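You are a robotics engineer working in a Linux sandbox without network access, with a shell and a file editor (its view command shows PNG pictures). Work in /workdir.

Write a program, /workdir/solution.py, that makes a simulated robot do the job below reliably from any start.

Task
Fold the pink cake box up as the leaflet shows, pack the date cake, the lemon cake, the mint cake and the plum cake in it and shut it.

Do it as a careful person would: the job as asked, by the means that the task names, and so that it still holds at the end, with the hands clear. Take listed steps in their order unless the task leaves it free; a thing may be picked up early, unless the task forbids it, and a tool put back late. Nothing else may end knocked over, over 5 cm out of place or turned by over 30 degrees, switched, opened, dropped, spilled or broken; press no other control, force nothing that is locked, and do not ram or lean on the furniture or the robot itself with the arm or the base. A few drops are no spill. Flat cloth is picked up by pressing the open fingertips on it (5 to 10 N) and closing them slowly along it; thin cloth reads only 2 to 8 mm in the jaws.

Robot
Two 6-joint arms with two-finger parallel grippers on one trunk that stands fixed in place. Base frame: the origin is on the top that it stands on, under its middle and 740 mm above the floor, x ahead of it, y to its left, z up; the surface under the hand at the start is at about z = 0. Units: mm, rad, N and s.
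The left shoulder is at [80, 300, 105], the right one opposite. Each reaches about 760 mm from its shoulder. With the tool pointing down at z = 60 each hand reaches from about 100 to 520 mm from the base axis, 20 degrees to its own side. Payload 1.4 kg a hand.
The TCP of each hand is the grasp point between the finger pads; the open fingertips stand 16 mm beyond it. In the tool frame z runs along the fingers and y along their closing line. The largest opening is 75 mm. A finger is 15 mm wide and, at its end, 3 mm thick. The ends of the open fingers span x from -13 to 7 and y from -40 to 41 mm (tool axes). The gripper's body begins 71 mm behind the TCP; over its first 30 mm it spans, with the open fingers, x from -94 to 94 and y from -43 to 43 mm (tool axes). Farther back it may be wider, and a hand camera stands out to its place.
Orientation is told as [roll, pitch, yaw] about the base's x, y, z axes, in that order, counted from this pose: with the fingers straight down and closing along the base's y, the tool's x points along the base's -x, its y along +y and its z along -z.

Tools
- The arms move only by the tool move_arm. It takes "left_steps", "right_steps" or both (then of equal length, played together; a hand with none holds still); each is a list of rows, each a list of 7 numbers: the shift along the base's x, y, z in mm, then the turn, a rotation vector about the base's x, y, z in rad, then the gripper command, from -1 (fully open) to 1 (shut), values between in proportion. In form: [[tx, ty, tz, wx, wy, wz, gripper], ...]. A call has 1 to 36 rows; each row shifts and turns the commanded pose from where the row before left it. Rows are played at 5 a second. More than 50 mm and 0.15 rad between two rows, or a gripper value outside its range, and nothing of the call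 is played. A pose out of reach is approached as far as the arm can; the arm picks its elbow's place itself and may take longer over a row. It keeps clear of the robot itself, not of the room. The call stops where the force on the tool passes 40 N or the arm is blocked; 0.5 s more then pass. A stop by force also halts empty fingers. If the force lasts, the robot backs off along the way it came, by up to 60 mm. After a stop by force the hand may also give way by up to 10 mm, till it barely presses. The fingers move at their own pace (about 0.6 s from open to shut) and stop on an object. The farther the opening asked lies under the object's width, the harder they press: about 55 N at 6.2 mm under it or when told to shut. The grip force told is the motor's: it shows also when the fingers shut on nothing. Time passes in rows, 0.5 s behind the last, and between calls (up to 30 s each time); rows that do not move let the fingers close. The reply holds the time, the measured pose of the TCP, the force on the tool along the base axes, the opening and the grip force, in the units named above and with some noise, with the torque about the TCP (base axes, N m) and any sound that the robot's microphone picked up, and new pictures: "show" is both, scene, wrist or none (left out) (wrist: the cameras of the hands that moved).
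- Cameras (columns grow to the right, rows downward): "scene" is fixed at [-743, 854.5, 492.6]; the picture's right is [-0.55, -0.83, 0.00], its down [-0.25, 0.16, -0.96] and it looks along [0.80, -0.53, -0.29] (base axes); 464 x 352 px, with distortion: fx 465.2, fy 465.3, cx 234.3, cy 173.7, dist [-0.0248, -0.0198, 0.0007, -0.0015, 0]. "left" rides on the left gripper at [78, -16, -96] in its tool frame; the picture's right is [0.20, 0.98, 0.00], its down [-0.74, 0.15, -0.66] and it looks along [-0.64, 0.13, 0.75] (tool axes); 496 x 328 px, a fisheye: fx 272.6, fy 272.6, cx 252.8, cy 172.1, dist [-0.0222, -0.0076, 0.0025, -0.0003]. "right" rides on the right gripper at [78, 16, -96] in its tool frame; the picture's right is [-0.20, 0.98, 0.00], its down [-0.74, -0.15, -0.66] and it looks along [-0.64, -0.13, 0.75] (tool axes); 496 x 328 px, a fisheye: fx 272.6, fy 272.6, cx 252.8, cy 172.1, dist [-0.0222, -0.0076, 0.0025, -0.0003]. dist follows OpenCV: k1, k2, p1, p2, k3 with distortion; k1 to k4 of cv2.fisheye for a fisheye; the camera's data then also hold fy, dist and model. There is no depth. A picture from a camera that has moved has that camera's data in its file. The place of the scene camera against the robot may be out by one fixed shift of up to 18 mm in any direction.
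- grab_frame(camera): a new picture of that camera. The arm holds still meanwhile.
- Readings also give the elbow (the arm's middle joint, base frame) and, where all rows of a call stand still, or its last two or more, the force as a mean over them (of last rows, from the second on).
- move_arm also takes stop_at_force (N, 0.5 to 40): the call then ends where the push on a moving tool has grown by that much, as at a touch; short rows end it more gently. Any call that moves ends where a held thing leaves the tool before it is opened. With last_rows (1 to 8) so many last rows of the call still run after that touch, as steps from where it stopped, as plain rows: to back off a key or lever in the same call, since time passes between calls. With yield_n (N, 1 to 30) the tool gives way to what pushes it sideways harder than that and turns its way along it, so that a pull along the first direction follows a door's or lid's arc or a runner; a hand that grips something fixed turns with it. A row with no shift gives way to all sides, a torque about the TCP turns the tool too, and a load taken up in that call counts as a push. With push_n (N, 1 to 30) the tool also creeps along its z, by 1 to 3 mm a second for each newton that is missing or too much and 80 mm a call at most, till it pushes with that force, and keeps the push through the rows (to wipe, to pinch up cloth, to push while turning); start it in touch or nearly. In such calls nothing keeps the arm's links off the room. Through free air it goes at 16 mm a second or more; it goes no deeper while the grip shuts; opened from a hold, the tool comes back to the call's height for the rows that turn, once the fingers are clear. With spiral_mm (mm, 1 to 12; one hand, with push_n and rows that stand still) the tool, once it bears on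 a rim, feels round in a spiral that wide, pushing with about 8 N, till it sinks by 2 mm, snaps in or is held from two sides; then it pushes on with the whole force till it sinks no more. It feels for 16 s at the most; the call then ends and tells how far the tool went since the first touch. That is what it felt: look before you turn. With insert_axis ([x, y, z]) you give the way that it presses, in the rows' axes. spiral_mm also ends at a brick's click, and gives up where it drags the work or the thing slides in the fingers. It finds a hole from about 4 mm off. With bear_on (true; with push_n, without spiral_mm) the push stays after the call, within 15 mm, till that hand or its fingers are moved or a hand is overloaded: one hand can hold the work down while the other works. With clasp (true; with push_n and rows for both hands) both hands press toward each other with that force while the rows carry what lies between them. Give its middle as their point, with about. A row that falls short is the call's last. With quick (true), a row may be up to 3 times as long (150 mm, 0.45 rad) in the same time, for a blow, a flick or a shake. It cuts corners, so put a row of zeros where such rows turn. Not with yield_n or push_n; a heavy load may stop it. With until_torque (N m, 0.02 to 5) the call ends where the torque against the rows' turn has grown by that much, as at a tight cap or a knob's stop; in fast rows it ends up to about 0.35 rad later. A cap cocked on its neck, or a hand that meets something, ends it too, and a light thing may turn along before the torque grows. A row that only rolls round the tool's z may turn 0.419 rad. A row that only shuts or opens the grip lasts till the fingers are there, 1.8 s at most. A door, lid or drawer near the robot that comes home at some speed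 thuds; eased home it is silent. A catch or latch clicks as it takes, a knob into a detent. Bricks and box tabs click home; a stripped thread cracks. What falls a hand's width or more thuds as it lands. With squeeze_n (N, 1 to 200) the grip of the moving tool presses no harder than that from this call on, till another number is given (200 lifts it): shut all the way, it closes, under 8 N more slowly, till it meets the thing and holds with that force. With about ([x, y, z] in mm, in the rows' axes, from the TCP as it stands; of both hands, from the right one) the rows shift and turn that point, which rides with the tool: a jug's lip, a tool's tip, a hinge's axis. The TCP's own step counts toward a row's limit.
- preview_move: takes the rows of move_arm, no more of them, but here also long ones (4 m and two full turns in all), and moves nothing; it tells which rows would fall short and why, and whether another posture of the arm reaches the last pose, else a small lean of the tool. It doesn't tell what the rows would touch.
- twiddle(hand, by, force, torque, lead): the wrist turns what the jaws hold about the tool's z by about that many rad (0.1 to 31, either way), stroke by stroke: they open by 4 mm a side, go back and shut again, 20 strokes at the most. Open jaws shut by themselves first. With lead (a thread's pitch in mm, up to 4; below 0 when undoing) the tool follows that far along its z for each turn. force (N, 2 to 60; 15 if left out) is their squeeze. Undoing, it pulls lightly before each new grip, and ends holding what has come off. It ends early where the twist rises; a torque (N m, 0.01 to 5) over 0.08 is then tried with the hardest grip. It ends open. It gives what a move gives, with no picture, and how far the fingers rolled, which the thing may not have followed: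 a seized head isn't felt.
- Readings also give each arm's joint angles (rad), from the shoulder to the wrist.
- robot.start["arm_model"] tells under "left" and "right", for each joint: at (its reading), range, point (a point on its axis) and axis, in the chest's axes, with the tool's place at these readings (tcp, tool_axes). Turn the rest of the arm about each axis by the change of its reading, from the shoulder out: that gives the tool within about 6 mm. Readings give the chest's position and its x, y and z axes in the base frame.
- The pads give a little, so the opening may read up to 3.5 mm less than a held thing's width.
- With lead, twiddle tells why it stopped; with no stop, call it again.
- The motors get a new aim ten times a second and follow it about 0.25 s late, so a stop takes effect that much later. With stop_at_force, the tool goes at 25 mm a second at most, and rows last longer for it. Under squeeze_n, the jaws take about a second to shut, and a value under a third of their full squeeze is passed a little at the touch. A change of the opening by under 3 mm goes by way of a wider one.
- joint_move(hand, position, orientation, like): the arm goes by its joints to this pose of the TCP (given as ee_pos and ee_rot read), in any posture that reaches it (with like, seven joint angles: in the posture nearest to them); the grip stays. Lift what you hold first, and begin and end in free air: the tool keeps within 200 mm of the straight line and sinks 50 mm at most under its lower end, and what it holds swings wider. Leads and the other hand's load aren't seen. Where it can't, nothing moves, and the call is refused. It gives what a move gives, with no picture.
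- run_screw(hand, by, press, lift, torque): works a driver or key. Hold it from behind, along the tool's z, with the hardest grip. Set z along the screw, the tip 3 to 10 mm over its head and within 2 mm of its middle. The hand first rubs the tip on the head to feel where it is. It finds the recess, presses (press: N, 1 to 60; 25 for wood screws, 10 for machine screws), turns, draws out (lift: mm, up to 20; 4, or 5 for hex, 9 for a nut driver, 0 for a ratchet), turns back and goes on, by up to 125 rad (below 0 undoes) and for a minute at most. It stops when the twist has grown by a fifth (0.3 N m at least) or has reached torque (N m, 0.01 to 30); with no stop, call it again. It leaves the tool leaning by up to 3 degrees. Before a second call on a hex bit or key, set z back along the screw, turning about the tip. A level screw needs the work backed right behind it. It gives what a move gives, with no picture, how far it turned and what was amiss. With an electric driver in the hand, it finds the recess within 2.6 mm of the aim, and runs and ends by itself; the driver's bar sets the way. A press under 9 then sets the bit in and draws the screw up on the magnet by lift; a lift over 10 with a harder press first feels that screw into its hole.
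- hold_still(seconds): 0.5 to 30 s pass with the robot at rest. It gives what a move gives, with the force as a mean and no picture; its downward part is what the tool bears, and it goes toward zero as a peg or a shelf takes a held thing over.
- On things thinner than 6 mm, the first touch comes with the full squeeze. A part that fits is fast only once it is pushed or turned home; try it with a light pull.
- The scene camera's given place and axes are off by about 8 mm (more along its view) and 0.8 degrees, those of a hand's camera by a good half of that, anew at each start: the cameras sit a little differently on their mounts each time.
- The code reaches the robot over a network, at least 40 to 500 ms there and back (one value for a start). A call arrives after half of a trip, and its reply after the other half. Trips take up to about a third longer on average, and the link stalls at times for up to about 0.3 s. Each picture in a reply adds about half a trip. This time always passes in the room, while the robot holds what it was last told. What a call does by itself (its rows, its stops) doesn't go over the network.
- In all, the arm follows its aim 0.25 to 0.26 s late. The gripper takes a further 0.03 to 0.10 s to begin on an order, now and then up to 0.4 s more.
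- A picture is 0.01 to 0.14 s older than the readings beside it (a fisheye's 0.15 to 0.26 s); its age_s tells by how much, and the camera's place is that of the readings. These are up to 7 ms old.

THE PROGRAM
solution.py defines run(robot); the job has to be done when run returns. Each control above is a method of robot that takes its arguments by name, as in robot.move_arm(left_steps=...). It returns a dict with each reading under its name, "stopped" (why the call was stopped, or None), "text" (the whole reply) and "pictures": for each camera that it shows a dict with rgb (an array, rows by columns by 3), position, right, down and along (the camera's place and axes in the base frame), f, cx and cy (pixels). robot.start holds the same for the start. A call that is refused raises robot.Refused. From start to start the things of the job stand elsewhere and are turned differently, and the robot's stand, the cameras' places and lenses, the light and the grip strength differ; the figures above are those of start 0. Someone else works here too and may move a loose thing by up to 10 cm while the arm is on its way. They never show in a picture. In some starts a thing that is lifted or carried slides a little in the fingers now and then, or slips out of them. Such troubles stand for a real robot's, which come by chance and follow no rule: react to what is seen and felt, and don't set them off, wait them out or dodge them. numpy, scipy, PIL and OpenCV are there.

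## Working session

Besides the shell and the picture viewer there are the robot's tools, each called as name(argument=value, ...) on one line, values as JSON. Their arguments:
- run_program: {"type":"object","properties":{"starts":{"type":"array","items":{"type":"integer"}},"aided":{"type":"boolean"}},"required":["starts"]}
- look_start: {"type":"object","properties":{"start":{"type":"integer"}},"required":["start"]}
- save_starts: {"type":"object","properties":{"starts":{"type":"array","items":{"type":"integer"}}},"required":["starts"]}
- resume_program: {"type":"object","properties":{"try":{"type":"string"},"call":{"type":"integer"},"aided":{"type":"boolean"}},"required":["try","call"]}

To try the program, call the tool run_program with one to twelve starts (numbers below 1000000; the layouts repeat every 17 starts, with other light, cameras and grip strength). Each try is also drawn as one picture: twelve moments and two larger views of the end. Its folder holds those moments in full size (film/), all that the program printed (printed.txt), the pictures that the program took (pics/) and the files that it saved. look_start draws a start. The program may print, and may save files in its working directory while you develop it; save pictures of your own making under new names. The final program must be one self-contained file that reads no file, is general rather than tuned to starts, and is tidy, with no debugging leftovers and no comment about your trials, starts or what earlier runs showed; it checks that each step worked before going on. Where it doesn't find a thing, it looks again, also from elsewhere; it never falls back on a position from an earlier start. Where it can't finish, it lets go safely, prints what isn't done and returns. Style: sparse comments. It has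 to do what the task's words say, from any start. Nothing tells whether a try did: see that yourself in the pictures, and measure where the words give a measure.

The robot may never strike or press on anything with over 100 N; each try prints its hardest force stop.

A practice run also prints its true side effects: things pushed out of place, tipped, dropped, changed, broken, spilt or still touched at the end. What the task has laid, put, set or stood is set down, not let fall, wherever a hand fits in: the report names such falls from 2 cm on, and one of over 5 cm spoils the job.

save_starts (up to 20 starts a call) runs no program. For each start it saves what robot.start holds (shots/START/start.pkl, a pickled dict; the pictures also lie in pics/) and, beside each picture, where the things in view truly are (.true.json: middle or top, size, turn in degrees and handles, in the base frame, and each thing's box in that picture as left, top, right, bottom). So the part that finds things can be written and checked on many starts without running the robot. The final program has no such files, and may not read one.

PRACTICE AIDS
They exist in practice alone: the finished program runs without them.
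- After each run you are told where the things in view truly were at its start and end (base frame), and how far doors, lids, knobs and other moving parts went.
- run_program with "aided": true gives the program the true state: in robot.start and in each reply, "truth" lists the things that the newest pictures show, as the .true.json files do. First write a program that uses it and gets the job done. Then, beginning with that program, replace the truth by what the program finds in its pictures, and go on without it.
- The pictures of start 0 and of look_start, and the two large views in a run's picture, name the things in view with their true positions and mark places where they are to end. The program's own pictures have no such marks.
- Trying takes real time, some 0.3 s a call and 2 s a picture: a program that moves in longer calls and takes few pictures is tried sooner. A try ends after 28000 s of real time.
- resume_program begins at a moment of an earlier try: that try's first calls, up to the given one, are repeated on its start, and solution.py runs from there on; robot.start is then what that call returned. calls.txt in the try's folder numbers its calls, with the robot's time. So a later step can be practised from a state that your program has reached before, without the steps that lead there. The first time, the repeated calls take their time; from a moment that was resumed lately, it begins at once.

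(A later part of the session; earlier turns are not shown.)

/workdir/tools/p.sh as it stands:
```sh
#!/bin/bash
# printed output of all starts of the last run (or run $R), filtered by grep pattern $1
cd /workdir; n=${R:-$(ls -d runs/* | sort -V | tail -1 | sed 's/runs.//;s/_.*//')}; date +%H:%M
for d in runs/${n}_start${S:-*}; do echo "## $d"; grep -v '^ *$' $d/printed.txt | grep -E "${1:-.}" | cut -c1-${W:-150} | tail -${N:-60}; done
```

```bash
cd /workdir; cat src/job.py
```

```text
# crease: the angle that it must keep, how far it is bent for that at first and at most
BENDS = {'side+': (76, 133, 138), 'side-': (76, 133, 138), 'wing+': (88, 153, 166), 'wing-': (88, 153, 166), 'tuck': (66, 126, 136)}
TRAY = 'front', 'top', 'inner', 'side+', 'side-', 'fear+', 'fear-'


class Job(Survey):
    """Each step does one piece of its work and looks at the result; it returns True once nothing is left to do."""

    def __init__(self, robot):
        super().__init__(robot)
        self.tops, self.packed = {name: top for name, (_, top, _) in BENDS.items()}, {}
        self.rounds, self.pinches, self.pushes, self.raised, self.spurned = 0, 0, 0, False, []
        ears = 'fear+', 'fear-', 'bear+', 'bear-'
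        self.steps = [(what, step, name) for what, step, names in (
            ('folding the sides up', Job.fold_flap, ('side+', 'side-')), ('folding the ears in', Job.fold_ear, ears),
            ('rolling the front wall in', Job.fold_front, ('front',)), ("folding the lid's wings and flap up", Job.fold_flap, ('wing+', 'wing-', 'tuck')),
            ('raising the back wall', Job.fold_back, ('back',)), ('packing the cakes', Job.pack, (1, 2, 3, 4)),
            ('putting the cake board back', Job.restore, ('board',)), ('shutting the lid', Job.shut, ('lid',))) for name in names]

    def work(self):
        while self.steps:
            what, step, name = self.steps[0]
            try:
                self.achieve(step, name)
            except Trouble as trouble:
                if step is not Job.restore:
                    raise
                print(f'Not done: {what} ({trouble}).')
                self.withdraw()
            del self.steps[0]

    def achieve(self, step, name):
        trouble, self.setbacks, self.spurned = None, 0, []
        for self.rounds in range(10):
            try:
                if trouble:
                    self.recover(name)
                    trouble = None
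                if step(self, name):
                    return
                self.setbacks += self.rounds > 0
            except Trouble as error:
                trouble, self.setbacks = error, self.setbacks + 1
        raise trouble or Trouble('the card does not stay as it is folded')

    def withdraw(self):
        """Lets go of everything and lifts both hands clear."""
        for arm in sorted(self.arms.values(), key=lambda arm: arm is self.holding):
            arm.laden = False
            self.retreat(arm, 0 if arm.opening < 1 else min(arm.opening + 25, WIDE))
        self.holding = None
        for arm in self.arms.values():
            with suppress(Trouble):
                self.park(arm)

    def recover(self, name):
        self.withdraw()
        expected = {name: (self.angles[name], 25)} if name in PANELS and name not in self.belief.fixed else {}
        if name == 'front':
            self.belief.suspect(front=90, top=85, inner=95)
        elif name == 'back':
            expected.update(lid=(self.angles['lid'], 12))
        elif name == 'lid':
            expected.update(back=(55, 20), lid=(35, 25), tuck=(self.angles['tuck'], 12))
        self.after(self.arms[nearer_side(self.B[:3, 3])], 15, **expected)

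    def after(self, arm, shift=4, **expected):
        """Looks at what a piece of work has done; expected: crease -> (angle, doubt)."""
        self.belief.suspect()
        self.belief.stir(shift, creases=2)
        for name, (angle, doubt) in expected.items():
            self.belief.expect(name, angle, doubt)
        return self.see(arm, *[name for name in expected if expected[name][1] > 8])

    def nudge(self, arm, H, down, against):
        """Brings a pad against a flat panel's edge; returns the crease's frame as the finger has felt it."""
        self.approach(arm, down.placed(H))
        arm.follow(down.placed(H))
        H = pose(np.clip(arm.miss[2], -8, 8) * Z) @ H
        arm.follow(against.placed(H))
        return pose(np.clip(arm.miss, -8, 8)) @ H

    def pry(self, name):
        w, middle, _ = FLAPS[name]
        arm, (R, push) = self.begin(pry_task(name, self.angles, self.spurned))
        start = self.B
        for _ in range(3):
            H = self.nudge(arm, self.B @ crease(name, middle), *nudge_way(w, R, push))
            arm.follow(pry_way(w, R, push).placed(H))
            self.after(arm, **{name: (20, 20)}, **({'top': (8, 10)} if name == 'front' else {}))
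            if self.gapes(name) or apart(start, self.B, 150) > 25:
                return
        if self.angles[name] < 10:
            self.spurned.append(R)

    def gapes(self, name):
        if name == 'front':
            return front_edge(*self.front_state())[2] > 28 or self.front_state()[1] > 60
        return FLAPS[name][0] * np.sin(min(self.angles[name], 90) * DEG) > 17

    def sweep(self, name, top):
        w, middle, _ = FLAPS[name]
        arm, R = self.begin(sweep_task(name, self.angles, top))
        H = self.B @ crease(name, middle)
        (stages, back), extra = sweep_way(w, R, self.angles[name], top), 0
        for stage in stages:
            arm.follow(stage.placed(H, extra))
            extra = extra + arm.settle()
        arm.wait(6)
        arm.follow(back.placed(H))
        ears = {ear: (self.angles[ear] - 3, 8) for ear in PANELS if PANELS[ear][0] == name}
        self.after(arm, **{name: (0.6 * top, 20)}, **ears)

    def fold_flap(self, name):
        least, _, most = BENDS[name]
        if self.angles[name] >= least - self.setbacks:
            return True
        if not self.gapes(name):
            self.pry(name)
        if self.gapes(name):
            self.sweep(name, self.tops[name])
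            if self.angles[name] > least - 25:
                self.tops[name] = min(self.tops[name] + np.clip((least + 4 - self.angles[name]) / 0.6, 0, 18), most)

    def fold_ear(self, name):
        side = PANELS[name][0]
        if self.angles[name] > (60 if name[0] == 'f' else 87) - self.setbacks:
            return True
        arm, style = self.begin(ear_task(name, self.angles))
        there, back = ear_way(name, *style)
        self.insist(arm, there.placed(self.B), squeeze_n=28)
        arm.wait(5)
        self.insist(arm, back.placed(self.B))
        self.after(arm, 10, **{name: (0.58 * style[2], 20), side: (self.angles[side], 6)})

    def front_state(self):
        return self.angles['front'], self.angles['top'] + self.angles['inner']

    @property
    def clicked(self):
        return sum(arm.clicks for arm in self.arms.values()) >= 2

    def front_shut(self):
        return all(self.front_state() > vec(75, 150))

    def fold_front(self, name):
        if self.front_shut() and (self.clicked or self.pinches > 2):
            for part in TRAY:
                self.belief.expect(part, 90, 0.5)
            return True
        if self.front_shut():
            arm, style = self.begin(front_task(lambda *style: joined(straddle_way(*style), seat_way(*style)), self.angles, ('base', 'lid')))
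            if self.see_front(arm):
                self.approach(arm, straddle_way(*style).placed(self.B @ crease(name)))
            if self.front_shut():
                arm.follow(straddle_way(*style).placed(self.B @ crease(name)))
                self.lock_front(arm, style, self.B @ crease(name))
            return
        if not self.gapes(name):
            self.pry(name)
        if self.gapes(name):
            self.roll_front()

    def see_front(self, arm):
        self.belief.suspect(front=50, top=50, inner=55)
        return self.after(arm, front=(90, 20), top=(85, 8), inner=(95, 8 if self.clicked else 20), **dict.fromkeys(('fear+', 'fear-'), (90, 8)))

    def roll_front(self):
        front, bend = self.front_state()
        broken = all(self.front_state() > BROKEN - self.setbacks)

        def whole(*style):
            first = [roll_way(*style, front, bend)] if broken else [crimp_way(*style, front, bend), roll_way(*style, 35, 38)]
            return joined(*first, *fork_way(*style), seat_way(*style))

        arm, style = self.begin(front_task(whole, self.angles, ('base', 'lid') if broken else ('base',)))
        if not broken:
            self.insist(arm, crimp_way(*style, front, bend).placed(self.B @ crease('front')), squeeze_n=28)
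            self.after(arm, front=(35, 12), top=(38, 15))
            if any(self.front_state() < BROKEN):
                return
            self.approach(arm, roll_way(*style, *self.front_state()).placed(self.B @ crease('front')))
        H = self.B @ crease('front')
        roll = roll_way(*style, *self.front_state())
        arm.clicks = arm.other.clicks = self.pinches = 0
        for part, sprung in ('front', 50), ('top', 55), ('inner', 20):
            self.belief.expect(part, sprung, 20)
        self.insist(arm, roll.placed(H), squeeze_n=200)
        if self.clicked:
            self.retreat(arm, WIDE, 90)
            return self.see_front(arm)
        arm.wait(30)
        for inward in 27, 32, 29:
            over, down = fork_way(*style, inward)
            self.insist(arm, over.placed(H))
            if arm.miss[2] < 5:
                self.insist(arm, down.placed(H))
                break
            self.insist(arm, roll[-2:-1].placed(H))
        self.lock_front(arm, style, H)

    def lock_front(self, arm, style, H):
        if arm.tip()[2] > 27:
            raise Trouble('the jaws sit on the front wall')
        self.pinches += 1
        for squeeze in 6, 7 + 4 * self.pinches:
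            close, stroke, leave = pinch_way(*style, squeeze)
            self.insist(arm, close.placed(H), squeeze_n=200)
            for _ in range(3):
                if arm.opening > 10.5:
                    self.insist(arm, joined(fork_way(*style)[1][-1:], close).placed(H))
            self.insist(arm, joined(stroke, leave[:2]).placed(H), squeeze_n=squeeze)
            if self.clicked:
                break
        self.insist(arm, joined(leave[2:], seat_way(*style)).placed(H), squeeze_n=200)
        self.see_front(arm)

    def fold_back(self, name):
        if self.closure > 42 - self.setbacks and (self.raised or self.setbacks > 5):
            return True
        if self.closure < 17:
            for wing in 'wing+', 'wing-':
                if self.angles[wing] < 83 and not self.rounds:
                    self.sweep(wing, self.tops[wing])
            arm, style = self.begin(tilt_task(self.angles))
            (there, back), expected = tilt_way(*style), dict(back=(0.6 * style[1] - 12, 12), lid=(0, 3))
        else:
            arm, style = self.begin(raise_task(self.angles))
            (there, back), expected, self.raised = raise_way(style, self.angles), dict(back=(45, 12), lid=(12, 8)), True
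        self.insist(arm, there.placed(self.B), squeeze_n=200)
        arm.wait(7)
        self.insist(arm, back.placed(self.B))
        self.after(arm, 10, **expected)

    @property
    def cakes(self):
        return {name: self.B @ self.packed[name] if name in self.packed else self.room.cakes[name] for name in FLAVOURS}

    def glance(self, arm):
        """A new picture; if it should show the box and does not, the box is sought first."""
        sight, here = self.snap(arm), Way(points=[arm.at])
        self.belief.stir(2)
        if self.belief.update(sight) < 0.45 and norm(apply(inv(self.B), arm.tip())[:2]) < 130:
            self.see(arm)
            self.approach(arm, here)
            return self.snap(arm)
        return sight

    def spot_cakes(self, arm, sought):
        """Notes where the cakes in a new picture lie; returns the sought one's pose as seen, or None."""
        def search(name, reach):
            C, (share,) = locate(name, [sight], self.belief, seeds(self.cakes[name][:3, 3], reach, 10, (0, 45)), (6, 6, 3, 0.3))
            return share + 0.17 * (name == sought and reach == 30), turned_like(C, self.cakes[name])

        sight, found = self.glance(arm), {}
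        camera = self.belief.camera(sight)
        for name, last in self.cakes.items():
            due = name not in self.packed and sight.shows(sight.view.project(apply(last, 30 * CORNERS), camera), 200).all()
            share, C = search(name, 30)
            if share < (0.55 if name == sought else 0.35 if due else -1):
                share, C = max((share, C), search(name, 350 if name == sought else 130), key=lambda find: find[0])
            if share > 0.35:
                if norm(C[:2, 3] - last[:2, 3]) < 12:
                    C[:3, :3] = blend(last, C, 0.6)[:3, :3]
                found[name] = C
                self.note_cake(name, C, C[:3, 3] + CAKE * Z - camera[:3, 3])
        return found.get(sought)

    def note_cake(self, name, C, ray=-Z):
        inside = np.abs(apply(inv(self.B), C[:3, 3])[:2]).max() < 66
        support = CARD if inside else BOARD[2] * (self.room.from_board(C[:3, 3] * (1, 1, 0)) < 0)
        lies = C[2, 3] < support + 14
        C = pose((support - C[2, 3]) * lies * (ray / ray[2] if inside else Z)) @ C
        for table in self.packed, self.room.cakes:
            table.pop(name, None)
        if inside and lies:
            self.packed[name] = inv(self.B) @ C
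        else:
            self.room.cakes[name] = C

    def find_cake(self, name):
        """Looks for a cake where it was last, then elsewhere."""
        last, box, board = (T[:3, 3] for T in (self.cakes[name], self.B, self.room.board))
        for target in last, (box + last) / 2, box, board, *(last + 90 * ring(4)):
            arm = self.arms[nearer_side(target)]
            with suppress(Trouble):
                self.look_at(arm, target + CAKE * Z)
            if self.spot_cakes(arm, name) is not None:
                return
        raise Trouble(f'the {name} cake is not to be seen')

    def pack(self, count):
        astray = [name for name, C in self.packed.items() if under_flaps(C) > 2 * self.setbacks]
        if len(self.packed) >= count and not astray:
            return True
        self.let_go()
        name = min(astray or self.room.cakes, key=lambda name: min(norm(self.cakes[name][:3, 3] - foot) for foot in FOOT.values()))
        if self.rounds == 0 and count == 1 or self.setbacks > 1 and not astray:
            self.find_cake(name)
            with suppress(Stuck):
                self.arrange(pack_task(self.room, self.angles))
        while True:
            others = [T for other, T in self.cakes.items() if other != name]
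            plan = plan_packing(self.room, self.cakes[name], others)
            if plan:
                return self.carry(name, *plan)
            self.bring_nearer(name)

    def bring_nearer(self, name):
        """Pushes the board until a cake that lies too far off can be grasped, and the others too if that is as easy."""
        def cost(board):
            return sum(remoteness(side, board @ C) * (0.7 + (other == name)) for other, C in aboard.items()) + misplacement(board, room.home, 0.6) ** 2 / 250

        room, side = self.room, nearer_side(self.room.board[:3, 3])
        if name in self.packed or self.cakes[name][2, 3] < 5 or self.pushes > 11:
            raise Trouble(f'the {name} cake cannot be reached')
        if not self.pushes:
            room.home = room.board = self.find_board(room.board)
        aboard = {other: inv(room.board) @ C for other, C in room.cakes.items() if C[2, 3] > 5}
        self.push_board(cost)

    def restore(self, _):
        if misplacement(self.room.board, self.room.home) < 20 + 3 * self.setbacks:
            return True
        if not self.rounds:
            self.room.board = self.find_board(self.room.board)
        self.push_board(lambda board: misplacement(board, self.room.home, 0.6))

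    def push_board(self, cost):
        arm = self.arms[nearer_side(self.room.board[:3, 3])]
        way = plan_push(self.room, arm.side, cost)
        self.pushes += 1
        self.clear_for(arm.side, way)
        self.approach(arm, way)
        try:
            arm.follow(way[:3])
            arm.follow(way[3:])
        except Trouble:
            self.retreat(arm, 0)
        self.room.move_board(self.find_board(blend(self.room.board, way.style, 0.8)))
        for name in list(self.room.cakes):
            self.find_cake(name)

    def find_board(self, guess):
        arm, sights = self.arms[nearer_side(guess[:3, 3])], []
        for aside in 0 * X, *(40 * ring(3)):
            self.look_at(arm, guess[:3, 3] + aside, (130, 190))
            sights.append(self.snap(arm))
            board, shares = locate('board', sights, self.belief, seeds(guess[:3, 3], 120, 10, range(0, 90, 10)), (6, 6, 0, 0.05))
            if shares.sum() > 0.2 + 0.12 * len(sights):
                return turned_like(board, guess)
        raise Trouble('the cake board is not to be seen')

    def reach_for(self, arm, name, way):
        """Goes to where a way begins and looks; returns how the cake lies against the plan, or None if that is too far off."""
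        planned = self.cakes[name]
        self.clear_for(arm.side, way)
        self.approach(arm, way)
        C = self.spot_cakes(arm, name)
        if C is None:
            self.find_cake(name)
        elif apart(C, planned, CAKE[0]) < 30:
            C[2, 3] = planned[2, 3] + np.clip(0.5 * (C[2, 3] - planned[2, 3]), -4, 4)
            for skew in 0, 7 * DEG, 14 * DEG:
                shift = C @ flat(0, 0, np.clip(wrap(heading(planned) - heading(C)), -skew, skew)) @ inv(planned)
                if inverse(arm.side, shift @ way.poses()[0])[1] > -0.06:
                    return shift

    def carry(self, name, side, place, pick, drop):
        arm, grasp, B = self.arms[side], inv(pick) @ self.cakes[name], self.B
        above = [Way(points=[waypoint(lifted(side, T), 62 if name in self.packed else WIDE)]) for T in (pick, drop)]
        shift = self.reach_for(arm, name, joined(*above))
        if shift is None:
            return
        pick = shift @ pick
        tip, top = apply(pick, TIP), apply(lifted(side, pick), TIP)
        arm.follow(above[0][:].to((tip + top) / 2, R=pick[:3, :3]).to(tip, speed=8).to(opening=52).to(shut=True).to().to().to().to()[1:], squeeze_n=20)
        if not 46 < arm.opening < 62:
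            raise Trouble(f'the {name} cake was missed')
        arm.laden = True
        try:
            arm.follow(Way(pick[:3, :3]).to(top, speed=12))
            self.approach(arm, above[1])
            sight, held = self.glance(arm), arm.T @ grasp
            if apart(B, self.B, 60) > 20:
                raise Trouble('the box has moved')
            seen, (share,) = locate(name, [sight], self.belief, seeds(held[:3, 3], 8, 8, [heading(held) / DEG]), (4, 4, 4, 0.05))
            slid = np.clip(seen[:3, 3] - held[:3, 3], -15, 15) * (share > 0.15)
            place, drop = (self.B @ inv(B) @ T for T in (place, pose(-slid) @ drop))
            outward = self.B[:3, :2] @ np.sign((inv(self.B) @ place)[:2, 3])
            if not any(self.lower(arm, pose(aside * outward) @ drop) for aside in (0, 5, 9)):
                raise Trouble(f'something lies under the {name} cake')
            self.release(arm)
            self.note_cake(name, place)
        except Trouble:
            if arm.opening > 40 and arm.laden:
                arm.follow(Way(points=[waypoint(lifted(side, arm.T), 52)]))
                self.approach(arm, above[0])
                self.lower(arm, pick)
                self.release(arm)
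            arm.laden = False
            self.retreat(arm, WIDE, 80)
        self.find_cake(name)

    @staticmethod
    def lower(arm, T):
        """Sets a held cake down; returns whether it got all the way."""
        tip = apply(T, TIP)
        arm.follow(Way(T[:3, :3], 52).to(tip + 25 * Z, speed=12).to(tip, 3 * T[2, 2] ** 3 * Z, speed=6).to())
        return arm.miss[2] < 9

    @staticmethod
    def release(arm):
        arm.laden = False
        top = apply(lifted(arm.side, tool_pose(arm.at)), TIP)
        arm.follow(Way(points=[arm.at]).to(opening=arm.opening + 7.5).to().to().to(top, speed=12)[1:])

    @property
    def closure(self):
        return self.angles['back'] + self.angles['lid']

    def shut(self, name):
        """One hand brings the lid over and keeps it from springing back until it stays shut by itself."""
        plan = self.arrange(shut_task(self.angles))
        arm, style = self.arms[plan.side], plan.way.style
        self.clear_for(arm.side, plan.way.placed(self.B))
        waiting = plan.hold.placed(self.B)
        self.clear_for(arm.other.side, waiting)
        self.approach(arm.other, waiting)
        if not self.arrive(arm, plan.way):
            return
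        ajar = self.closure < 167
        arm.follow(reach_behind(style, self.angles, 158 if ajar else self.closure).placed(self.B))
        self.holding, lag = arm, 0
        if ajar:
            self.after(arm.other, back=(89, 2), lid=(66, 6))
            lag = 158 - self.closure
            if lag > 18:
                raise Trouble('the lid sticks')
        for _ in range(5):
            if not ajar or self.tuck_in(arm, push_way(style, 0, 164 + lag, 173 + lag, 4)):
                arm.follow(push_way(style, 0, 174 + lag, 180 + lag, 5.5).placed(self.B))
                arm.wait(12)
            down = 35 < arm.tip()[2] < 58
            arm.follow(push_way(style, 0, 160 + lag, 156 + lag).placed(self.B))
            arm.wait(15 if down else 1)
            for lid, tuck in (66, 60), (90, 85):
                self.belief.suspect(lid=lid, tuck=tuck)
            self.after(arm.other, lid=(90 if down else 68, 8), tuck=(85, 8) if down else (65, 12))
            if down and self.closure > 175 - self.setbacks:
                self.withdraw()
                self.belief.suspect(back=52, lid=52, tuck=70)
                self.after(arm.other, back=(88, 8), lid=(92, 9))
                return self.closure > 173 - self.setbacks
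            ajar = self.closure < 167
        raise Trouble('the flap does not stay in')

    def tuck_in(self, arm, push):
        """The other hand leads the lid's flap in behind the front wall; returns whether it is there."""
        guide, state, sunk = arm.other, (self.closure - 90, self.angles['tuck']), False
        pusher = spheres(arm.side, np.vstack([arm.q, arm.reckon(arm.command), inverse(arm.side, push.placed(self.B).poses())[0]]), 0)
        grip = best_help(self.room, guide.side, self.B, guide_offers(*state, spurned=self.spurned), pusher[:, None])[1].style
        over, _, leave = (way.placed(self.B) for way in guide_way(grip, *state))
        self.approach(guide, over)
        try:
            self.insist(guide, over, squeeze_n=20)
            for pinch in 118, 130, 140:
                if not sunk:
                    self.insist(guide, guide_way(grip, *state, pinch)[1].placed(self.B))
                    sunk = guide.miss[2] < 10
            if sunk:
                with suppress(Barred):
                    arm.follow(push.placed(self.B))
            self.insist(guide, leave)
        except Barred:
            self.spurned.append(grip[1:])
            self.insist(guide, over[1::-1])
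        if sunk:
            self.belief.suspect(lid=78, tuck=62)
            self.belief.suspect(lid=66)
            if self.after(guide, lid=(84, 8), tuck=(93, 8)):
                self.approach(guide, over)
        return sunk and self.closure > 168 and self.angles['tuck'] > 78
```

```bash
cd /workdir; R=131 S=183 N=200 W=170 tools/p.sh | tail -80
```

```text
  plan pry 0s (296,-116,-64) right z[-0.3  0.1 -1. ] x[ 1.   0.  -0.3] 10 17 hold [-18.  -0.]
   #168 see r 0.85 h0.3 (296,-117,-64) d(1,-2,-0.7)
   #173 see r 0.70 h0.5 (296,-117,-64) d(-1,-1,-0.8) front 18(-2~1) top 31(-0~2) side- 74(+8~2)
  plan roll_front 0s (295,-116,-65) right 1 -15 24 hold [-241.   16.]
   #178 see r 0.78 h0.4 (297,-118,-64) d(-3,1,-1.2)
   #180 ins (297,-118,-64) front 90 top 70 inner 12 fear+ 113 fear- 113 miss [-10.  -3.   7.] F [  4.   2. -10.] o38
   #183 ins (297,-118,-64) front 91 top 98 inner 40 fear+ 91 fear- 92 miss [ -4.  -8. -11.] F [ 0. -2. -5.] o35
   #185 ins (297,-118,-64) front 90 top 98 inner 56 fear+ 90 fear- 90 miss [ -4. -11.  -1.] F [  0.   1. -11.] o30
   #187 ins (297,-118,-64) front 90 top 74 inner 106 fear+ 90 fear- 90 miss [  2. -13.  -1.] F [1. 1. 2.] o9
   #188 heard: click, click
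   #189 ins (297,-118,-64) front 90 top 80 inner 100 fear+ 90 fear- 90 miss [ 12. -12.   1.] F [-4.  1. -9.] o29
   #192 ins (297,-118,-64) front 89 top 92 inner 87 fear+ 90 fear- 90 miss [-2.  2.  1.] F [-1. -0.  2.] o6
   #193 see r 0.79 h0.6 (297,-118,-64) d(1,-2,-0.2) front 89(+1~2) top 92(-8~6) side- 89(-8~2)
 again fold_front front #193 t533 cpu44 
DONE fold_front front #193 t533 cpu44 {'bear+': 95, 'bear-': 95}
  plan pry 0s (296,-120,-64) left z[ 0.   0.1 -1. ] x[-1.  0.  0.] 14 25 hold [-230.   -8.]
   #199 see l 0.81 h0.3 (297,-118,-64) d(-4,-0,-0.4)
   #203 see l 0.77 h0.8 (297,-118,-64) d(-6,1,-0.3) wing+ 0(-2~3)
   #207 see l 0.77 h0.8 (297,-118,-64) d(-5,1,-0.4) wing+ 0(-2~3)
   #211 see l 0.77 h0.9 (297,-118,-64) d(-6,2,-0.3) wing+ 0(-1~3)
 again fold_flap wing+ #211 t577 cpu45 
  plan pry 0s (296,-112,-64) left z[-0.2  0.1 -1. ] x[-1.  -0.   0.2] 14 23 hold [-230.   12.]
   #217 see l 0.77 h0.2 (298,-118,-64) d(-6,-1,-0.6)
   #221 see l 0.80 h1.0 (298,-118,-64) d(-7,-0,-0.6) wing+ 1(+0~4)
   #225 see l 0.82 h1.0 (298,-118,-64) d(-7,-0,-0.6) wing+ 1(-0~4)
   #229 see l 0.80 h1.0 (298,-118,-64) d(-7,0,-0.5) wing+ 1(-1~4)
 again fold_flap wing+ #229 t617 cpu46 
  plan pry 0s (295,-112,-65) left z[ 0.3  0.1 -1. ] x[-1.   0.  -0.3] 14 22 hold [-230.  -28.]
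   #235 see l 0.75 h0.4 (298,-117,-64) d(-2,0,-0.5)
   #239 see l 0.75 h0.7 (298,-117,-64) d(-2,2,-0.3) wing+ 0(-3~3)
   #243 see l 0.76 h0.7 (298,-117,-64) d(-1,2,-0.4) wing+ 0(-3~3)
   #247 see l 0.75 h0.7 (299,-117,-64) d(-0,2,-0.4) wing+ 0(-3~3) bear- 95(+8~3)
 again fold_flap wing+ #247 t657 cpu48 
   #250 see r 0.84 h0.2 (299,-117,-64) d(2,1,-0.6)
  slide (301,-118,-65) -> (306,-126,-62)
   #252 see r 0.86 h0.2 (306,-127,-62) d(1,2,-0.3)
  plan pry 2s (308,-127,-62) left z[ 0.5  0.1 -0.9] x[-0.9  0.1 -0.5] 14 20 hold [-230.   -8.]
   #256 see l 0.79 h0.5 (306,-127,-62) d(2,1,-0.2)
   #260 see l 0.79 h0.7 (306,-127,-62) d(2,1,-0.1) wing+ 0(-5~3)
   #264 see l 0.78 h0.7 (306,-127,-62) d(3,1,-0.1) wing+ 0(-5~3)
   #268 see l 0.79 h0.6 (306,-127,-62) d(3,1,-0.0) wing+ 0(-5~3)
 again fold_flap wing+ #268 t708 cpu51 
  plan pry 3s (308,-129,-62) left z[ 0.   0.1 -1. ] x[-1.  0.  0.] 14 15 hold [-230.   -8.]
   #272 see l 0.74 h0.3 (306,-127,-62) d(-2,-0,-0.3)
   #276 see l 0.80 h0.9 (306,-127,-62) d(-4,2,0.1) wing+ 0(-2~4)
   #280 see l 0.76 h0.9 (306,-127,-62) d(-4,2,0.1) wing+ 0(-1~3)
   #284 see l 0.77 h0.8 (306,-127,-62) d(-4,2,0.1) wing+ 0(-0~3)
 again fold_flap wing+ #284 t749 cpu55 
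  plan pry 2s (306,-122,-62) left z[-0.2  0.1 -1. ] x[-1.  -0.   0.2] 14 14 hold [-230.   -7.]
   #289 see l 0.81 h0.2 (307,-127,-62) d(-5,-1,-0.3)
   #293 see l 0.80 h1.0 (307,-127,-62) d(-6,0,-0.2) wing+ 0(-0~4)
   #297 see l 0.81 h0.9 (307,-127,-62) d(-6,0,-0.2) wing+ 0(+1~4)
   #301 see l 0.82 h1.0 (307,-127,-62) d(-6,0,-0.3) wing+ 0(+0~4)
 again fold_flap wing+ #301 t791 cpu58 
  plan pry 3s (305,-122,-62) left z[ 0.3  0.  -1. ] x[-1.   0.  -0.3] 12 9 hold [-230.   -8.]
   #306 see l 0.75 h0.4 (307,-126,-62) d(-1,-1,-0.3)
   #310 see l 0.76 h0.8 (307,-126,-62) d(-0,1,-0.2) wing+ 1(-4~3)
   #314 see l 0.77 h0.7 (307,-126,-62) d(-0,1,-0.1) wing+ 0(-3~3)
   #318 see l 0.76 h0.7 (308,-126,-62) d(-2,1,0.0) wing+ 0(-2~3)
 again fold_flap wing+ #318 t833 cpu62 
END st recent call last):
  File "solution.py", line 2672, in run
    try: main(d)
         ~~~~^^^
  File "solution.py", line 2680, in main
    d.work()
    ~~~~~~^^
  File "solution.py", line 2082, in work
    self.achieve(step, name)
    ~~~~~~~~~~~~^^^^^^^^^^^^
  File "solution.py", line 2614, in achieve
    Job.achieve(s, logged, name)
    ~~~~~~~~~~~^^^^^^^^^^^^^^^^^
  File "solution.py", line 2097, in achieve
    if step(self, name):
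       ~~~~^^^^^^^^^^^^
  File "solution.py", line 2610, in logged
    if s.L.reply['time'] > s.limit or s.rounds > 6: raise RuntimeError('dev limit')
                                                    ^^^^^^^^^^^^^^^^^^^^^^^^^^^^^^^
RuntimeError: dev limit
```

```bash
cd /workdir; cat src/ways.py
```

```text
SPRING, TORQUE = 2.6, 190.0
# name: width, middle along the crease, push on its edge (N)
FLAPS = {'side+': (48, 0, 14.5), 'side-': (48, 0, 14.5), 'front': (99, 0, 10), 'wing+': (38.5, -14, 14.5), 'wing-': (38.5, 14, 14.5), 'tuck': (40, 0, 14.5)}


def lean(t, flip, pitch=0):
    """In a crease's frame: the jaws close across the crease, the fingers point inward by t and toward the camera's side by pitch."""
    return rot(-t * DEG * X) @ rot(np.pi * flip * Z) @ rot(pitch * DEG * Y) @ DOWN


def arc(a):
    return vec(0, np.cos(a * DEG), np.sin(a * DEG)), vec(0, -np.sin(a * DEG), np.cos(a * DEG))


def corner_drop(pitch):
    return 5.4 * abs(np.sin(pitch * DEG))


def half_tip(R, direction):
    return np.abs(direction @ R) @ (5.4, 2, 0)


def edge_turns(w):
    """How the fingers may stand at a panel's edge, and their costs; a wide panel tends to slip off their leading corner."""
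    for t, flip, (pitch, cost) in product((-7, -2, -13), (0, 1), ((0, 0), (-15, 0), (-30, 2), (12, 2), (25, 5))):
        yield lean(t, flip, pitch), cost + 2 * (t != -7) + (pitch > 0) * (14 if w > 60 else 3 * (t == -2))


def nudge_way(w, R, push):
    """The shut fingers come down on the table beside a flat panel; then their overhanging flank presses on its edge."""
    low = half_tip(R, Z) * Z
    down = Way(R).to((0, w + 21, 70)).to((0, w + 21, 20)).to((w + 21) * Y + low, -2 * Z, speed=6)
    return down, down[-1:].to(w * Y + low, (0, -3, -2), speed=8).to((w + 3) * Y + low, (0, -push / 2, -2)).to(force=(0, -push, -2))[1:]


def pry_way(w, R, push):
    """Friction takes the edge up with the rising fingers until the push on it makes the crease give."""
    foot = vec(0, w + 3, half_tip(R, Z))
    if w > 60:
        way = Way(R).to(foot + 0.7 * w * Z, -push * Y, speed=3).to((0, 10, 0.75 * w), -3 * Y, speed=12).to(force=-3 * Y).to(force=-3 * Y)
    else:
        way = Way(R).to(foot + 0.4 * w * Z, -push * Y, speed=2.5).to(foot + 0.58 * w * Z, -push * Y, speed=1.5).to(force=-push * Y).to(force=-push * Y)
    return way.to((0, w, 0.7 * w), speed=30).to((0, w + 15, 70))


def sweep_way(w, R, start, top):
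    """The shut fingers wedge under a raised panel, push it past upright and press it down, stage by stage; then they let it rise."""
    def behind(a, strain):
        out, up = arc(max(a, 85))
        p = w * arc(a)[0] - (13 + max(70 - a, 0) / 8) * out - (1.5 + half_tip(R, up)) * up + 1.5 * Z
        return np.maximum(p, (0, -w, 2 + half_tip(R, Z))), min(SPRING * strain, TORQUE) * w / 48 / (w - 13) * up

    first = behind(start, 0)[0] + 14 * Y
    stages, back = [Way(R).to(first * Y + (w + 20) * Z).to(first, speed=20), Way(R), Way(R)], Way(R)
    for way, low, high in zip(stages, (start, 100, 50 + top / 2), (100, 50 + top / 2, top)):
        for a in np.linspace(low, high, int((high - low) / 14) + 2)[1:]:
            way.to(*behind(a, a - start), speed=10)
    for strain in 45, 30, 15, 0:
        back.to(*behind(top - 64 + strain, strain), speed=15)
    return stages, back.to((0, 24, w + 25), speed=30)


def spots_on(name, inset=16, step=24):
    corners = np.array(PANELS[name][3])
    low, high = corners.min(0) + inset, corners.max(0) - inset
    xs, ys = (np.linspace(a, b, int((b - a) / step) + 1) for a, b in zip(low, high))
    return np.array([(x, y, CARD) for x in xs for y in ys])


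def flap_spots(name, asides):
    spots = np.array([(aside, -inward, CARD) for aside in asides for inward in (25, 45, 65, 85, 105)])
    return apply(crease(name, FLAPS[name][1]), spots), np.abs(spots[:, 0]) / 15


def pry_task(name, angles, spurned):
    w, middle, push = FLAPS[name]
    H = crease(name, middle)
    ways = [joined(*nudge_way(w, R, share * push), pry_way(w, R, share * push)).placed(H)
            .offered((R, share * push), cost + 30 * (1 - share) + 9 * sum(R[:, 0] @ other[:, 0] > 0.99 for other in spurned))
            for R, cost in edge_turns(w) for share in (1, 0.85)]
    spots, costs = flap_spots(name, [0])
    return Task(clear_ways(ways, angles, carried(name)), [dict(angles, **{name: 45})], spots, push * (0.45 * H[:3, 1] - 1.3 * Z), costs)


def sweep_task(name, angles, top):
    w, middle, _ = FLAPS[name]
    H = crease(name, middle)
    ways = []
    for t, pitch, roll in product((15, 30), (0, 20, -20), (0, 90, 180)):
        R = rot(-t * DEG * X) @ rot(pitch * DEG * Y) @ rot(roll * DEG * Z) @ DOWN
        ways.append(joined(*sweep_way(w, R, angles[name], top)[0]).placed(H).offered(R, abs(pitch) / 10 + (roll != 90) * (45 - t) / 10))
    spots, costs = flap_spots(name, range(-50, 51, 25))
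    return Task(clear_ways(ways, angles, carried(name)), [dict(angles, **{name: a}) for a in (45, 90, top)], spots, 2 * H[:3, 1] - 14 * Z, costs)


def clear_ways(ways, angles, touched):
    """Those ways that keep the hand off the raised panels that it is not to touch."""
    names, kept = [name for name in raised_panels(angles) if name not in touched], []
    for way in ways:
        gap = (from_panels(hand_spheres(way.poses(), way.openings()), angles, names) - RADII[:-10]).min()
        if gap > -2:
            kept.append(way.offered(way.style, way.cost + max(8 - gap, 0)))
    return kept


def ear_way(name, flip, start, top):
    """The jaws take an ear from above and turn it, which leaves its side upright; then they lead it back and let go."""
    def turn(way, first, last, upright=86):
        for a in np.linspace(first, last, int(abs(last - first) / 14) + 2):
            T = panel_frames({name: a, PANELS[name][0]: upright})[name] @ grip
            way.to(T[:3, 3], R=T[:3, :3], speed=10)
        return way

    (x, y), out = PANELS[name][1:3]
    grip = pose((x + 38 * out[0], np.sign(y) * 110, CARD / 2), frame(-np.sign(y) * Y, (1 - 2 * flip) * Z))
    there = turn(Way(None, 3).to(shut=True), start, top + 3)[1:]
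    back = turn(there[-1:], top, max(top - 60, top / 2), 89)[1:]
    first = there.points[0]
    way = Way(first['R'], 56).to(first['p'] + 55 * Z).to(first['p'], speed=15).to(opening=3).to(shut=True).to().to().to()
    return joined(way, there), back.to(opening=30, shut=False).to().to(back.last['p'] + 55 * Z, speed=20)


# The front ears are to spring against the front wall, or the inner wall would drag them along
EAR_BEND = {'f': 122, 'b': 160}


def ear_task(name, angles):
    now, goal = angles[name], EAR_BEND[name[0]]
    styles = [(flip, now + ahead, top) for flip, ahead, top in product((0, 1), (0, 10 + 12 * (now > 30)), (goal, 125, 100, 75, 50)) if 2 * now + 40 < top < goal or top == goal]
    ways = [joined(*ear_way(name, *style)).offered(style, (style[2] < goal) * (9 - style[2] / 30) + (style[1] - now) / 12) for style in styles]
    spots = np.vstack([spots_on(panel, 22, 30) for panel in ('base', 'lid', 'back', 'front', 'inner') if panel not in raised_panels(angles)])
    lever = norm(spots - vec(*PANELS[name][1], CARD))
    return Task(clear_ways(ways, angles, (name, 'side' + name[-1])), [angles, dict(angles, **{name: 140})], spots[lever > 100], -14 * Z)


# The front wall's foot and top roll in easily once they keep these angles
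BROKEN = vec(9, 26)


def front_edge(front, bend):
    """The inner wall's edge in the front crease's frame."""
    return 1.5 * Z + 47.5 * arc(front)[0] + 7.5 * arc(front + min(bend, 95))[0] + 44 * arc(front + bend)[0]


def crimp_way(flip, pitch, front, bend, depth=24):
    """The jaws draw the inner wall upright, take it and lead it outward or inward, to break whichever crease is still stiff."""
    def held(a, tilt, pull):
        p = front_edge(a, 90 + tilt - a) - depth * arc(90 + tilt)[0] + corner_drop(pitch) * Z
        return way.to(p, -pull * arc(a)[1] - 2 * max(pull, 0) * arc(a)[0], R=lean(-tilt, flip, pitch), speed=10)

    if bend > BROKEN[1]:
        states, taken, leads = [(front, b) for b in range(int(bend) + 15, 76, 15)], front, ((25, 4, -3), (50, 8, -3), (70, 10, -3), (70, 10, -3), (42, 4, 0))
    else:
        states, taken, leads = [(a, max(bend, 14)) for a in range(int(front) + 10, 65, 15)], 90 - max(bend, 14), ((62, 3, 3), (48, 6, 4), *[(34, 8, 5)] * 3, (48, -6, 0))
    lowest = vec(0, 0, 4 + corner_drop(pitch))
    first = np.maximum(front_edge(front, bend) + 14 * Y - 18 * Z, lowest)
    way = Way(lean(0, flip, pitch), 62, 1 - 2 * flip).to(first + 50 * Z).to(first, speed=20)
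    for state in states:
        way.to(np.maximum(front_edge(*state) - 20 * Z, lowest), -2 * Y, speed=12)
    held(taken, 0, -3).to(force=-2 * Y, opening=3).to(force=-2 * Y, shut=True).to().to()
    for lead in leads:
        held(*lead)
    return way.to().to(finger=0, opening=40, shut=False).to().to(way.last['p'] + 50 * Z, speed=25)


def roll_way(flip, pitch, front, bend, depth=24):
    """The inner finger leads the inner wall over and presses it down on the ears."""
    def behind(front, bend):
        out, up = arc(max(front + bend, 85))
        return np.maximum(front_edge(front, bend) - depth * out - 2 * up + 3 * Y + low, (0, -99, 6))

    low = corner_drop(pitch) * Z
    first = behind(front, bend) + 16 * Y
    way = Way(lean(15, flip, pitch), 50, 2 * flip - 1).to(first + 45 * Z).to(first, speed=20)
    for a in np.linspace(front, 86, 4)[1:]:
        way.to(behind(a, bend + 0.3 * (a - front)), -2 * Y, speed=12)
    for y, z, pull, press, opening in (-25, 61, -2, 2, 56), (-24, 52, -1, 6, 52), (-16, 50, 2, 8, 37):
        way.to(vec(0, y, z) + low, (0, pull, -press), R=lean(22, flip, pitch), opening=opening, speed=6)
    return way


def fork_way(flip, pitch, inward=27):
    """The outer finger sets the front wall upright; then the half open jaws go down over both walls as far as the floor."""
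    way = Way(lean(22, flip, pitch), inward + 3, 2 * flip - 1).to((0, -inward, 54), (0, -3, -3), speed=6).to(force=(0, -3, -3))
    way.to((0, -inward, 46), -12 * Z, R=lean(18, flip, pitch), opening=inward + 7).to((0, 1 - inward, 35), -11 * Z, R=lean(10, flip, pitch))
    return way, way[-1:].to((0, -24, 8), -7 * Z, R=lean(0, flip, pitch), opening=27).to((0, -23, 6), -7 * Z)[1:]


def straddle_way(flip, pitch):
    return Way(lean(0, flip, pitch), 44).to((0, -5, 85)).to((0, -7, 18 + corner_drop(pitch)), speed=12)


def pinch_way(flip, pitch, squeeze):
    """The jaws close the double wall; then, with a light grip, they stroke the tabs into their slots; then they let go."""
    R, floor = lean(0, flip, pitch), vec(0, -4, 4 + corner_drop(pitch))
    close = Way(R, 27).to(floor + vec(0, -7, 11)).to().to(floor + 11 * Z, shut=True, opening=9, speed=4).to().to()
    stroke = close[-1:].to().to(floor, -2.35 * squeeze * Z, speed=3).to(force=-2.35 * squeeze * Z)
    leave = Way(R, 30).to(floor, -6 * Z).to(force=-3 * Z).to(floor + 75 * Z, speed=20)
    return close, stroke, leave


def seat_way(flip, pitch):
    """The fingertips press the wall's top level, at three places across it."""
    way = Way(lean(0, flip, pitch), 6).to((0, -5, 85))
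    for y in -5, -1.7, 1.5:
        way.to((0, y, 60), speed=20).to((0, y, 50), -4 * Z, speed=5).to(force=-24 * Z).to(force=-24 * Z).to()
    return way.to((0, 0, 85), speed=20)


def front_task(make, angles, panels):
    H = crease('front')
    ways = [make(flip, pitch).placed(H).offered((flip, pitch), abs(pitch + 10) / 10)
            for flip in (0, 1) for pitch in (0, 15, 30, -15, -30)]
    spots = np.vstack([spots_on(panel, 30, 25) for panel in panels])
    return Task(clear_ways(ways, angles, ('front', 'top', 'inner', 'fear+', 'fear-')), [angles, dict(angles, front=90, top=90, inner=0)],
                spots, 2 * X - 14 * Z, np.abs(spots[:, 1]) / 20 + np.clip(-spots[:, 0], 0, 90) / 15)


def wall_grip(name, along, t, flip, pitch):
    """The fingertips' pose when the jaws hold a raised wall from above."""
    return crease(name, along) @ pose((0, -4 * (name == 'front'), 25), lean(t, flip, pitch))


def tilt_way(grip, top):
    """The jaws take a wall and tilt the tray about the back wall's crease, which breaks it; then they set the tray down."""
    def turn(way, first, last):
        for a in np.linspace(first, last, 9):
            T = turn_about(vec(-86.5, 0, 1.5), -a * DEG * Y) @ grip
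            way.to(T[:3, 3], R=rot(-min(a / 4, 3) * DEG * Y) @ T[:3, :3], speed=12)
        return way

    tip = grip[:3, 3]
    there = turn(Way(grip[:3, :3], 50).to(tip + 55 * Z).to(tip, speed=12).to(opening=12).to(shut=True).to().to().to(), 0, top)
    return there, turn(there[-1:], top, 0).to().to(opening=50, shut=False).to().to(tip + 55 * Z, speed=20)


def tilt_task(angles):
    ways = []
    for place, flip, pitch, top in product((('front', 0), ('side+', -35), ('side-', 35)), (0, 1), (0, 20, -20, 35, -35), (87, 75, 62)):
        style = wall_grip(*place, 0, flip, pitch), top
        ways.append(joined(*tilt_way(*style)).offered(style, (87 - top) / 1.5 + 3 * (place[0] != 'front')))
    return Task(ways, [angles])


def push_way(style, lid, first, last, force=0.0):
    """The shut fingers go along behind the lid while its angle and the back wall's together go from first to last.

    A lid that is bent already is pushed near its crease, so that its wings pass over the ears."""
    (bearing, tilts, roll), way = style, Way()
    for total in np.linspace(first, last, int(abs(last - first) / 10) + 2):
        F = panel_frames({'back': min(total - lid, 90), 'lid': max(total - 90, lid)})['lid']
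        R = rot(bearing * DEG * Z) @ rot(-np.interp(total, (45, 160), tilts) * DEG * Y) @ rot(roll * DEG * Z) @ DOWN
        contact = np.interp(total, (115, 160), (-268, -213)) if lid < 30 else -178
        p = apply(F, vec(contact, np.interp(total, (40, 90), (-45, -15)) * np.sin(bearing * DEG), 0))
        sunk = half_tip(R, F[:3, 2]) + 35 * max(0.1 - R[:, 2] @ F[:3, 2], 0)
        way.to(p - sunk * F[:3, 2], force * F[:3, 2], R=R, speed=15)
    return way


def reach_behind(style, angles, last):
    way = push_way(style, angles['lid'], angles['back'] + angles['lid'] - 6, last, 0.8)
    first = way.points[0]
    return joined(Way(first['R']).to(first['p'] - 60 * first['R'][:, 2]), way)


def raise_way(style, angles):
    back = push_way(style, angles['lid'], 116, 50)
    return reach_behind(style, angles, 116), back.to(back.last['p'] - 40 * back.last['R'][:, 2])


def push_styles(angles):
    """The ways to hold the hand behind the lid, dearer the more of it other than the fingertips would bear on the card."""
    totals = np.linspace(angles['back'] + angles['lid'], 180, 8)
    for style in product((0, 20, -20, 40, -40, 60, -60), ((70, 45), (65, 20), (52, 52), (40, 38), (40, 15)), (0, 50, -50, 90, -90)):
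        cost = abs(style[0]) / 25
        for total in totals:
            state = dict(angles, back=min(total - angles['lid'], 90), lid=max(total - 90, angles['lid']))
            P = hand_spheres(push_way(style, angles['lid'], total, total).poses()[0], 0)
            gap = np.delete(from_panels(P, state, carried('back')) - RADII[:len(P)], (0, 1, 6, 7)).min()
            cost += 0.3 * max(-gap - 3, 0)
        if cost < 10:
            yield style, cost


def raise_task(angles):
    ways = [joined(*raise_way(style, angles)).offered(style, cost) for style, cost in push_styles(angles)]
    states = [angles, dict(angles, back=60), dict(angles, back=90), dict(angles, back=90, lid=26)]
    return Task(ways, states, np.array(list(product((5, 30, 48), range(-50, 51, 25), [CARD]))), -14 * Z)


def guide_way(style, lid=68, tuck=75, pinch=118):
    """The jaws go over the lid's edge; they pinch its flap inward and take it down behind the front wall; they let go and leave."""
    def across(way, lid, tuck, shift=(0, 0, 0), slack=0, **changes):
        F = panel_frames({'back': 90, 'lid': lid, 'tuck': tuck})
        upper, lower = apply(F['lid'], (inward - 297) * X), apply(F['tuck'], -325 * X)
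        line = unit(upper - lower)
        R = crease('front')[:3, :3] @ lean(np.arcsin(line[2]) / DEG, flip, pitch)
        p = lower + corner_drop(pitch) * np.cross(Y, line) - 15 * R[1, 2] * Y - 7 * X + shift
        way.to(p, R=R, opening=min(norm(upper - lower) + slack, WIDE), **changes)

    inward, flip, pitch = style
    over, down, leave = (Way(finger=1 - 2 * flip) for _ in range(3))
    across(over, 70, 75, 85 * X, 4)
    across(over, lid, tuck, (52, 0, 28), 4)
    across(over, lid, tuck, (12, 0, 9), 4, speed=15)
    across(over, lid + 1.5, tuck, force=-1.5 * Z, speed=4)
    for angle in (tuck + pinch) / 2, pinch, pinch, pinch:
        across(down, lid + 2, angle, force=-1.5 * Z, speed=4)
    across(down, 81, pinch - 4, force=-2 * Z, speed=6)
    for _ in range(2):
        across(leave, 81, 110, 3 * Z, 12)
    across(leave, 81, 110, (23, 0, 42), 12, speed=10)
    across(leave, 70, 75, 85 * X, 4, speed=25)
    return over, down, leave


def guide_offers(*state, spurned=()):
    return [joined(*guide_way(style, *state)).offered(style, abs(style[0] - 33) / 4 + abs(style[2] + 10) / 15 + 30 * (style[1:] in spurned))
            for style in product((33, 25, 44), (0, 1), (-45, -30, -15, 0, 15, 28))]


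def shut_task(angles):
    ways = [reach_behind(style, angles, 180).to(force=-8 * Z).offered(style, cost) for style, cost in push_styles(angles)]
    task = Task(ways, [angles, dict(angles, back=90)], vec(70, 0, 60)[None])
    task.helpers = guide_offers()
    return task
```

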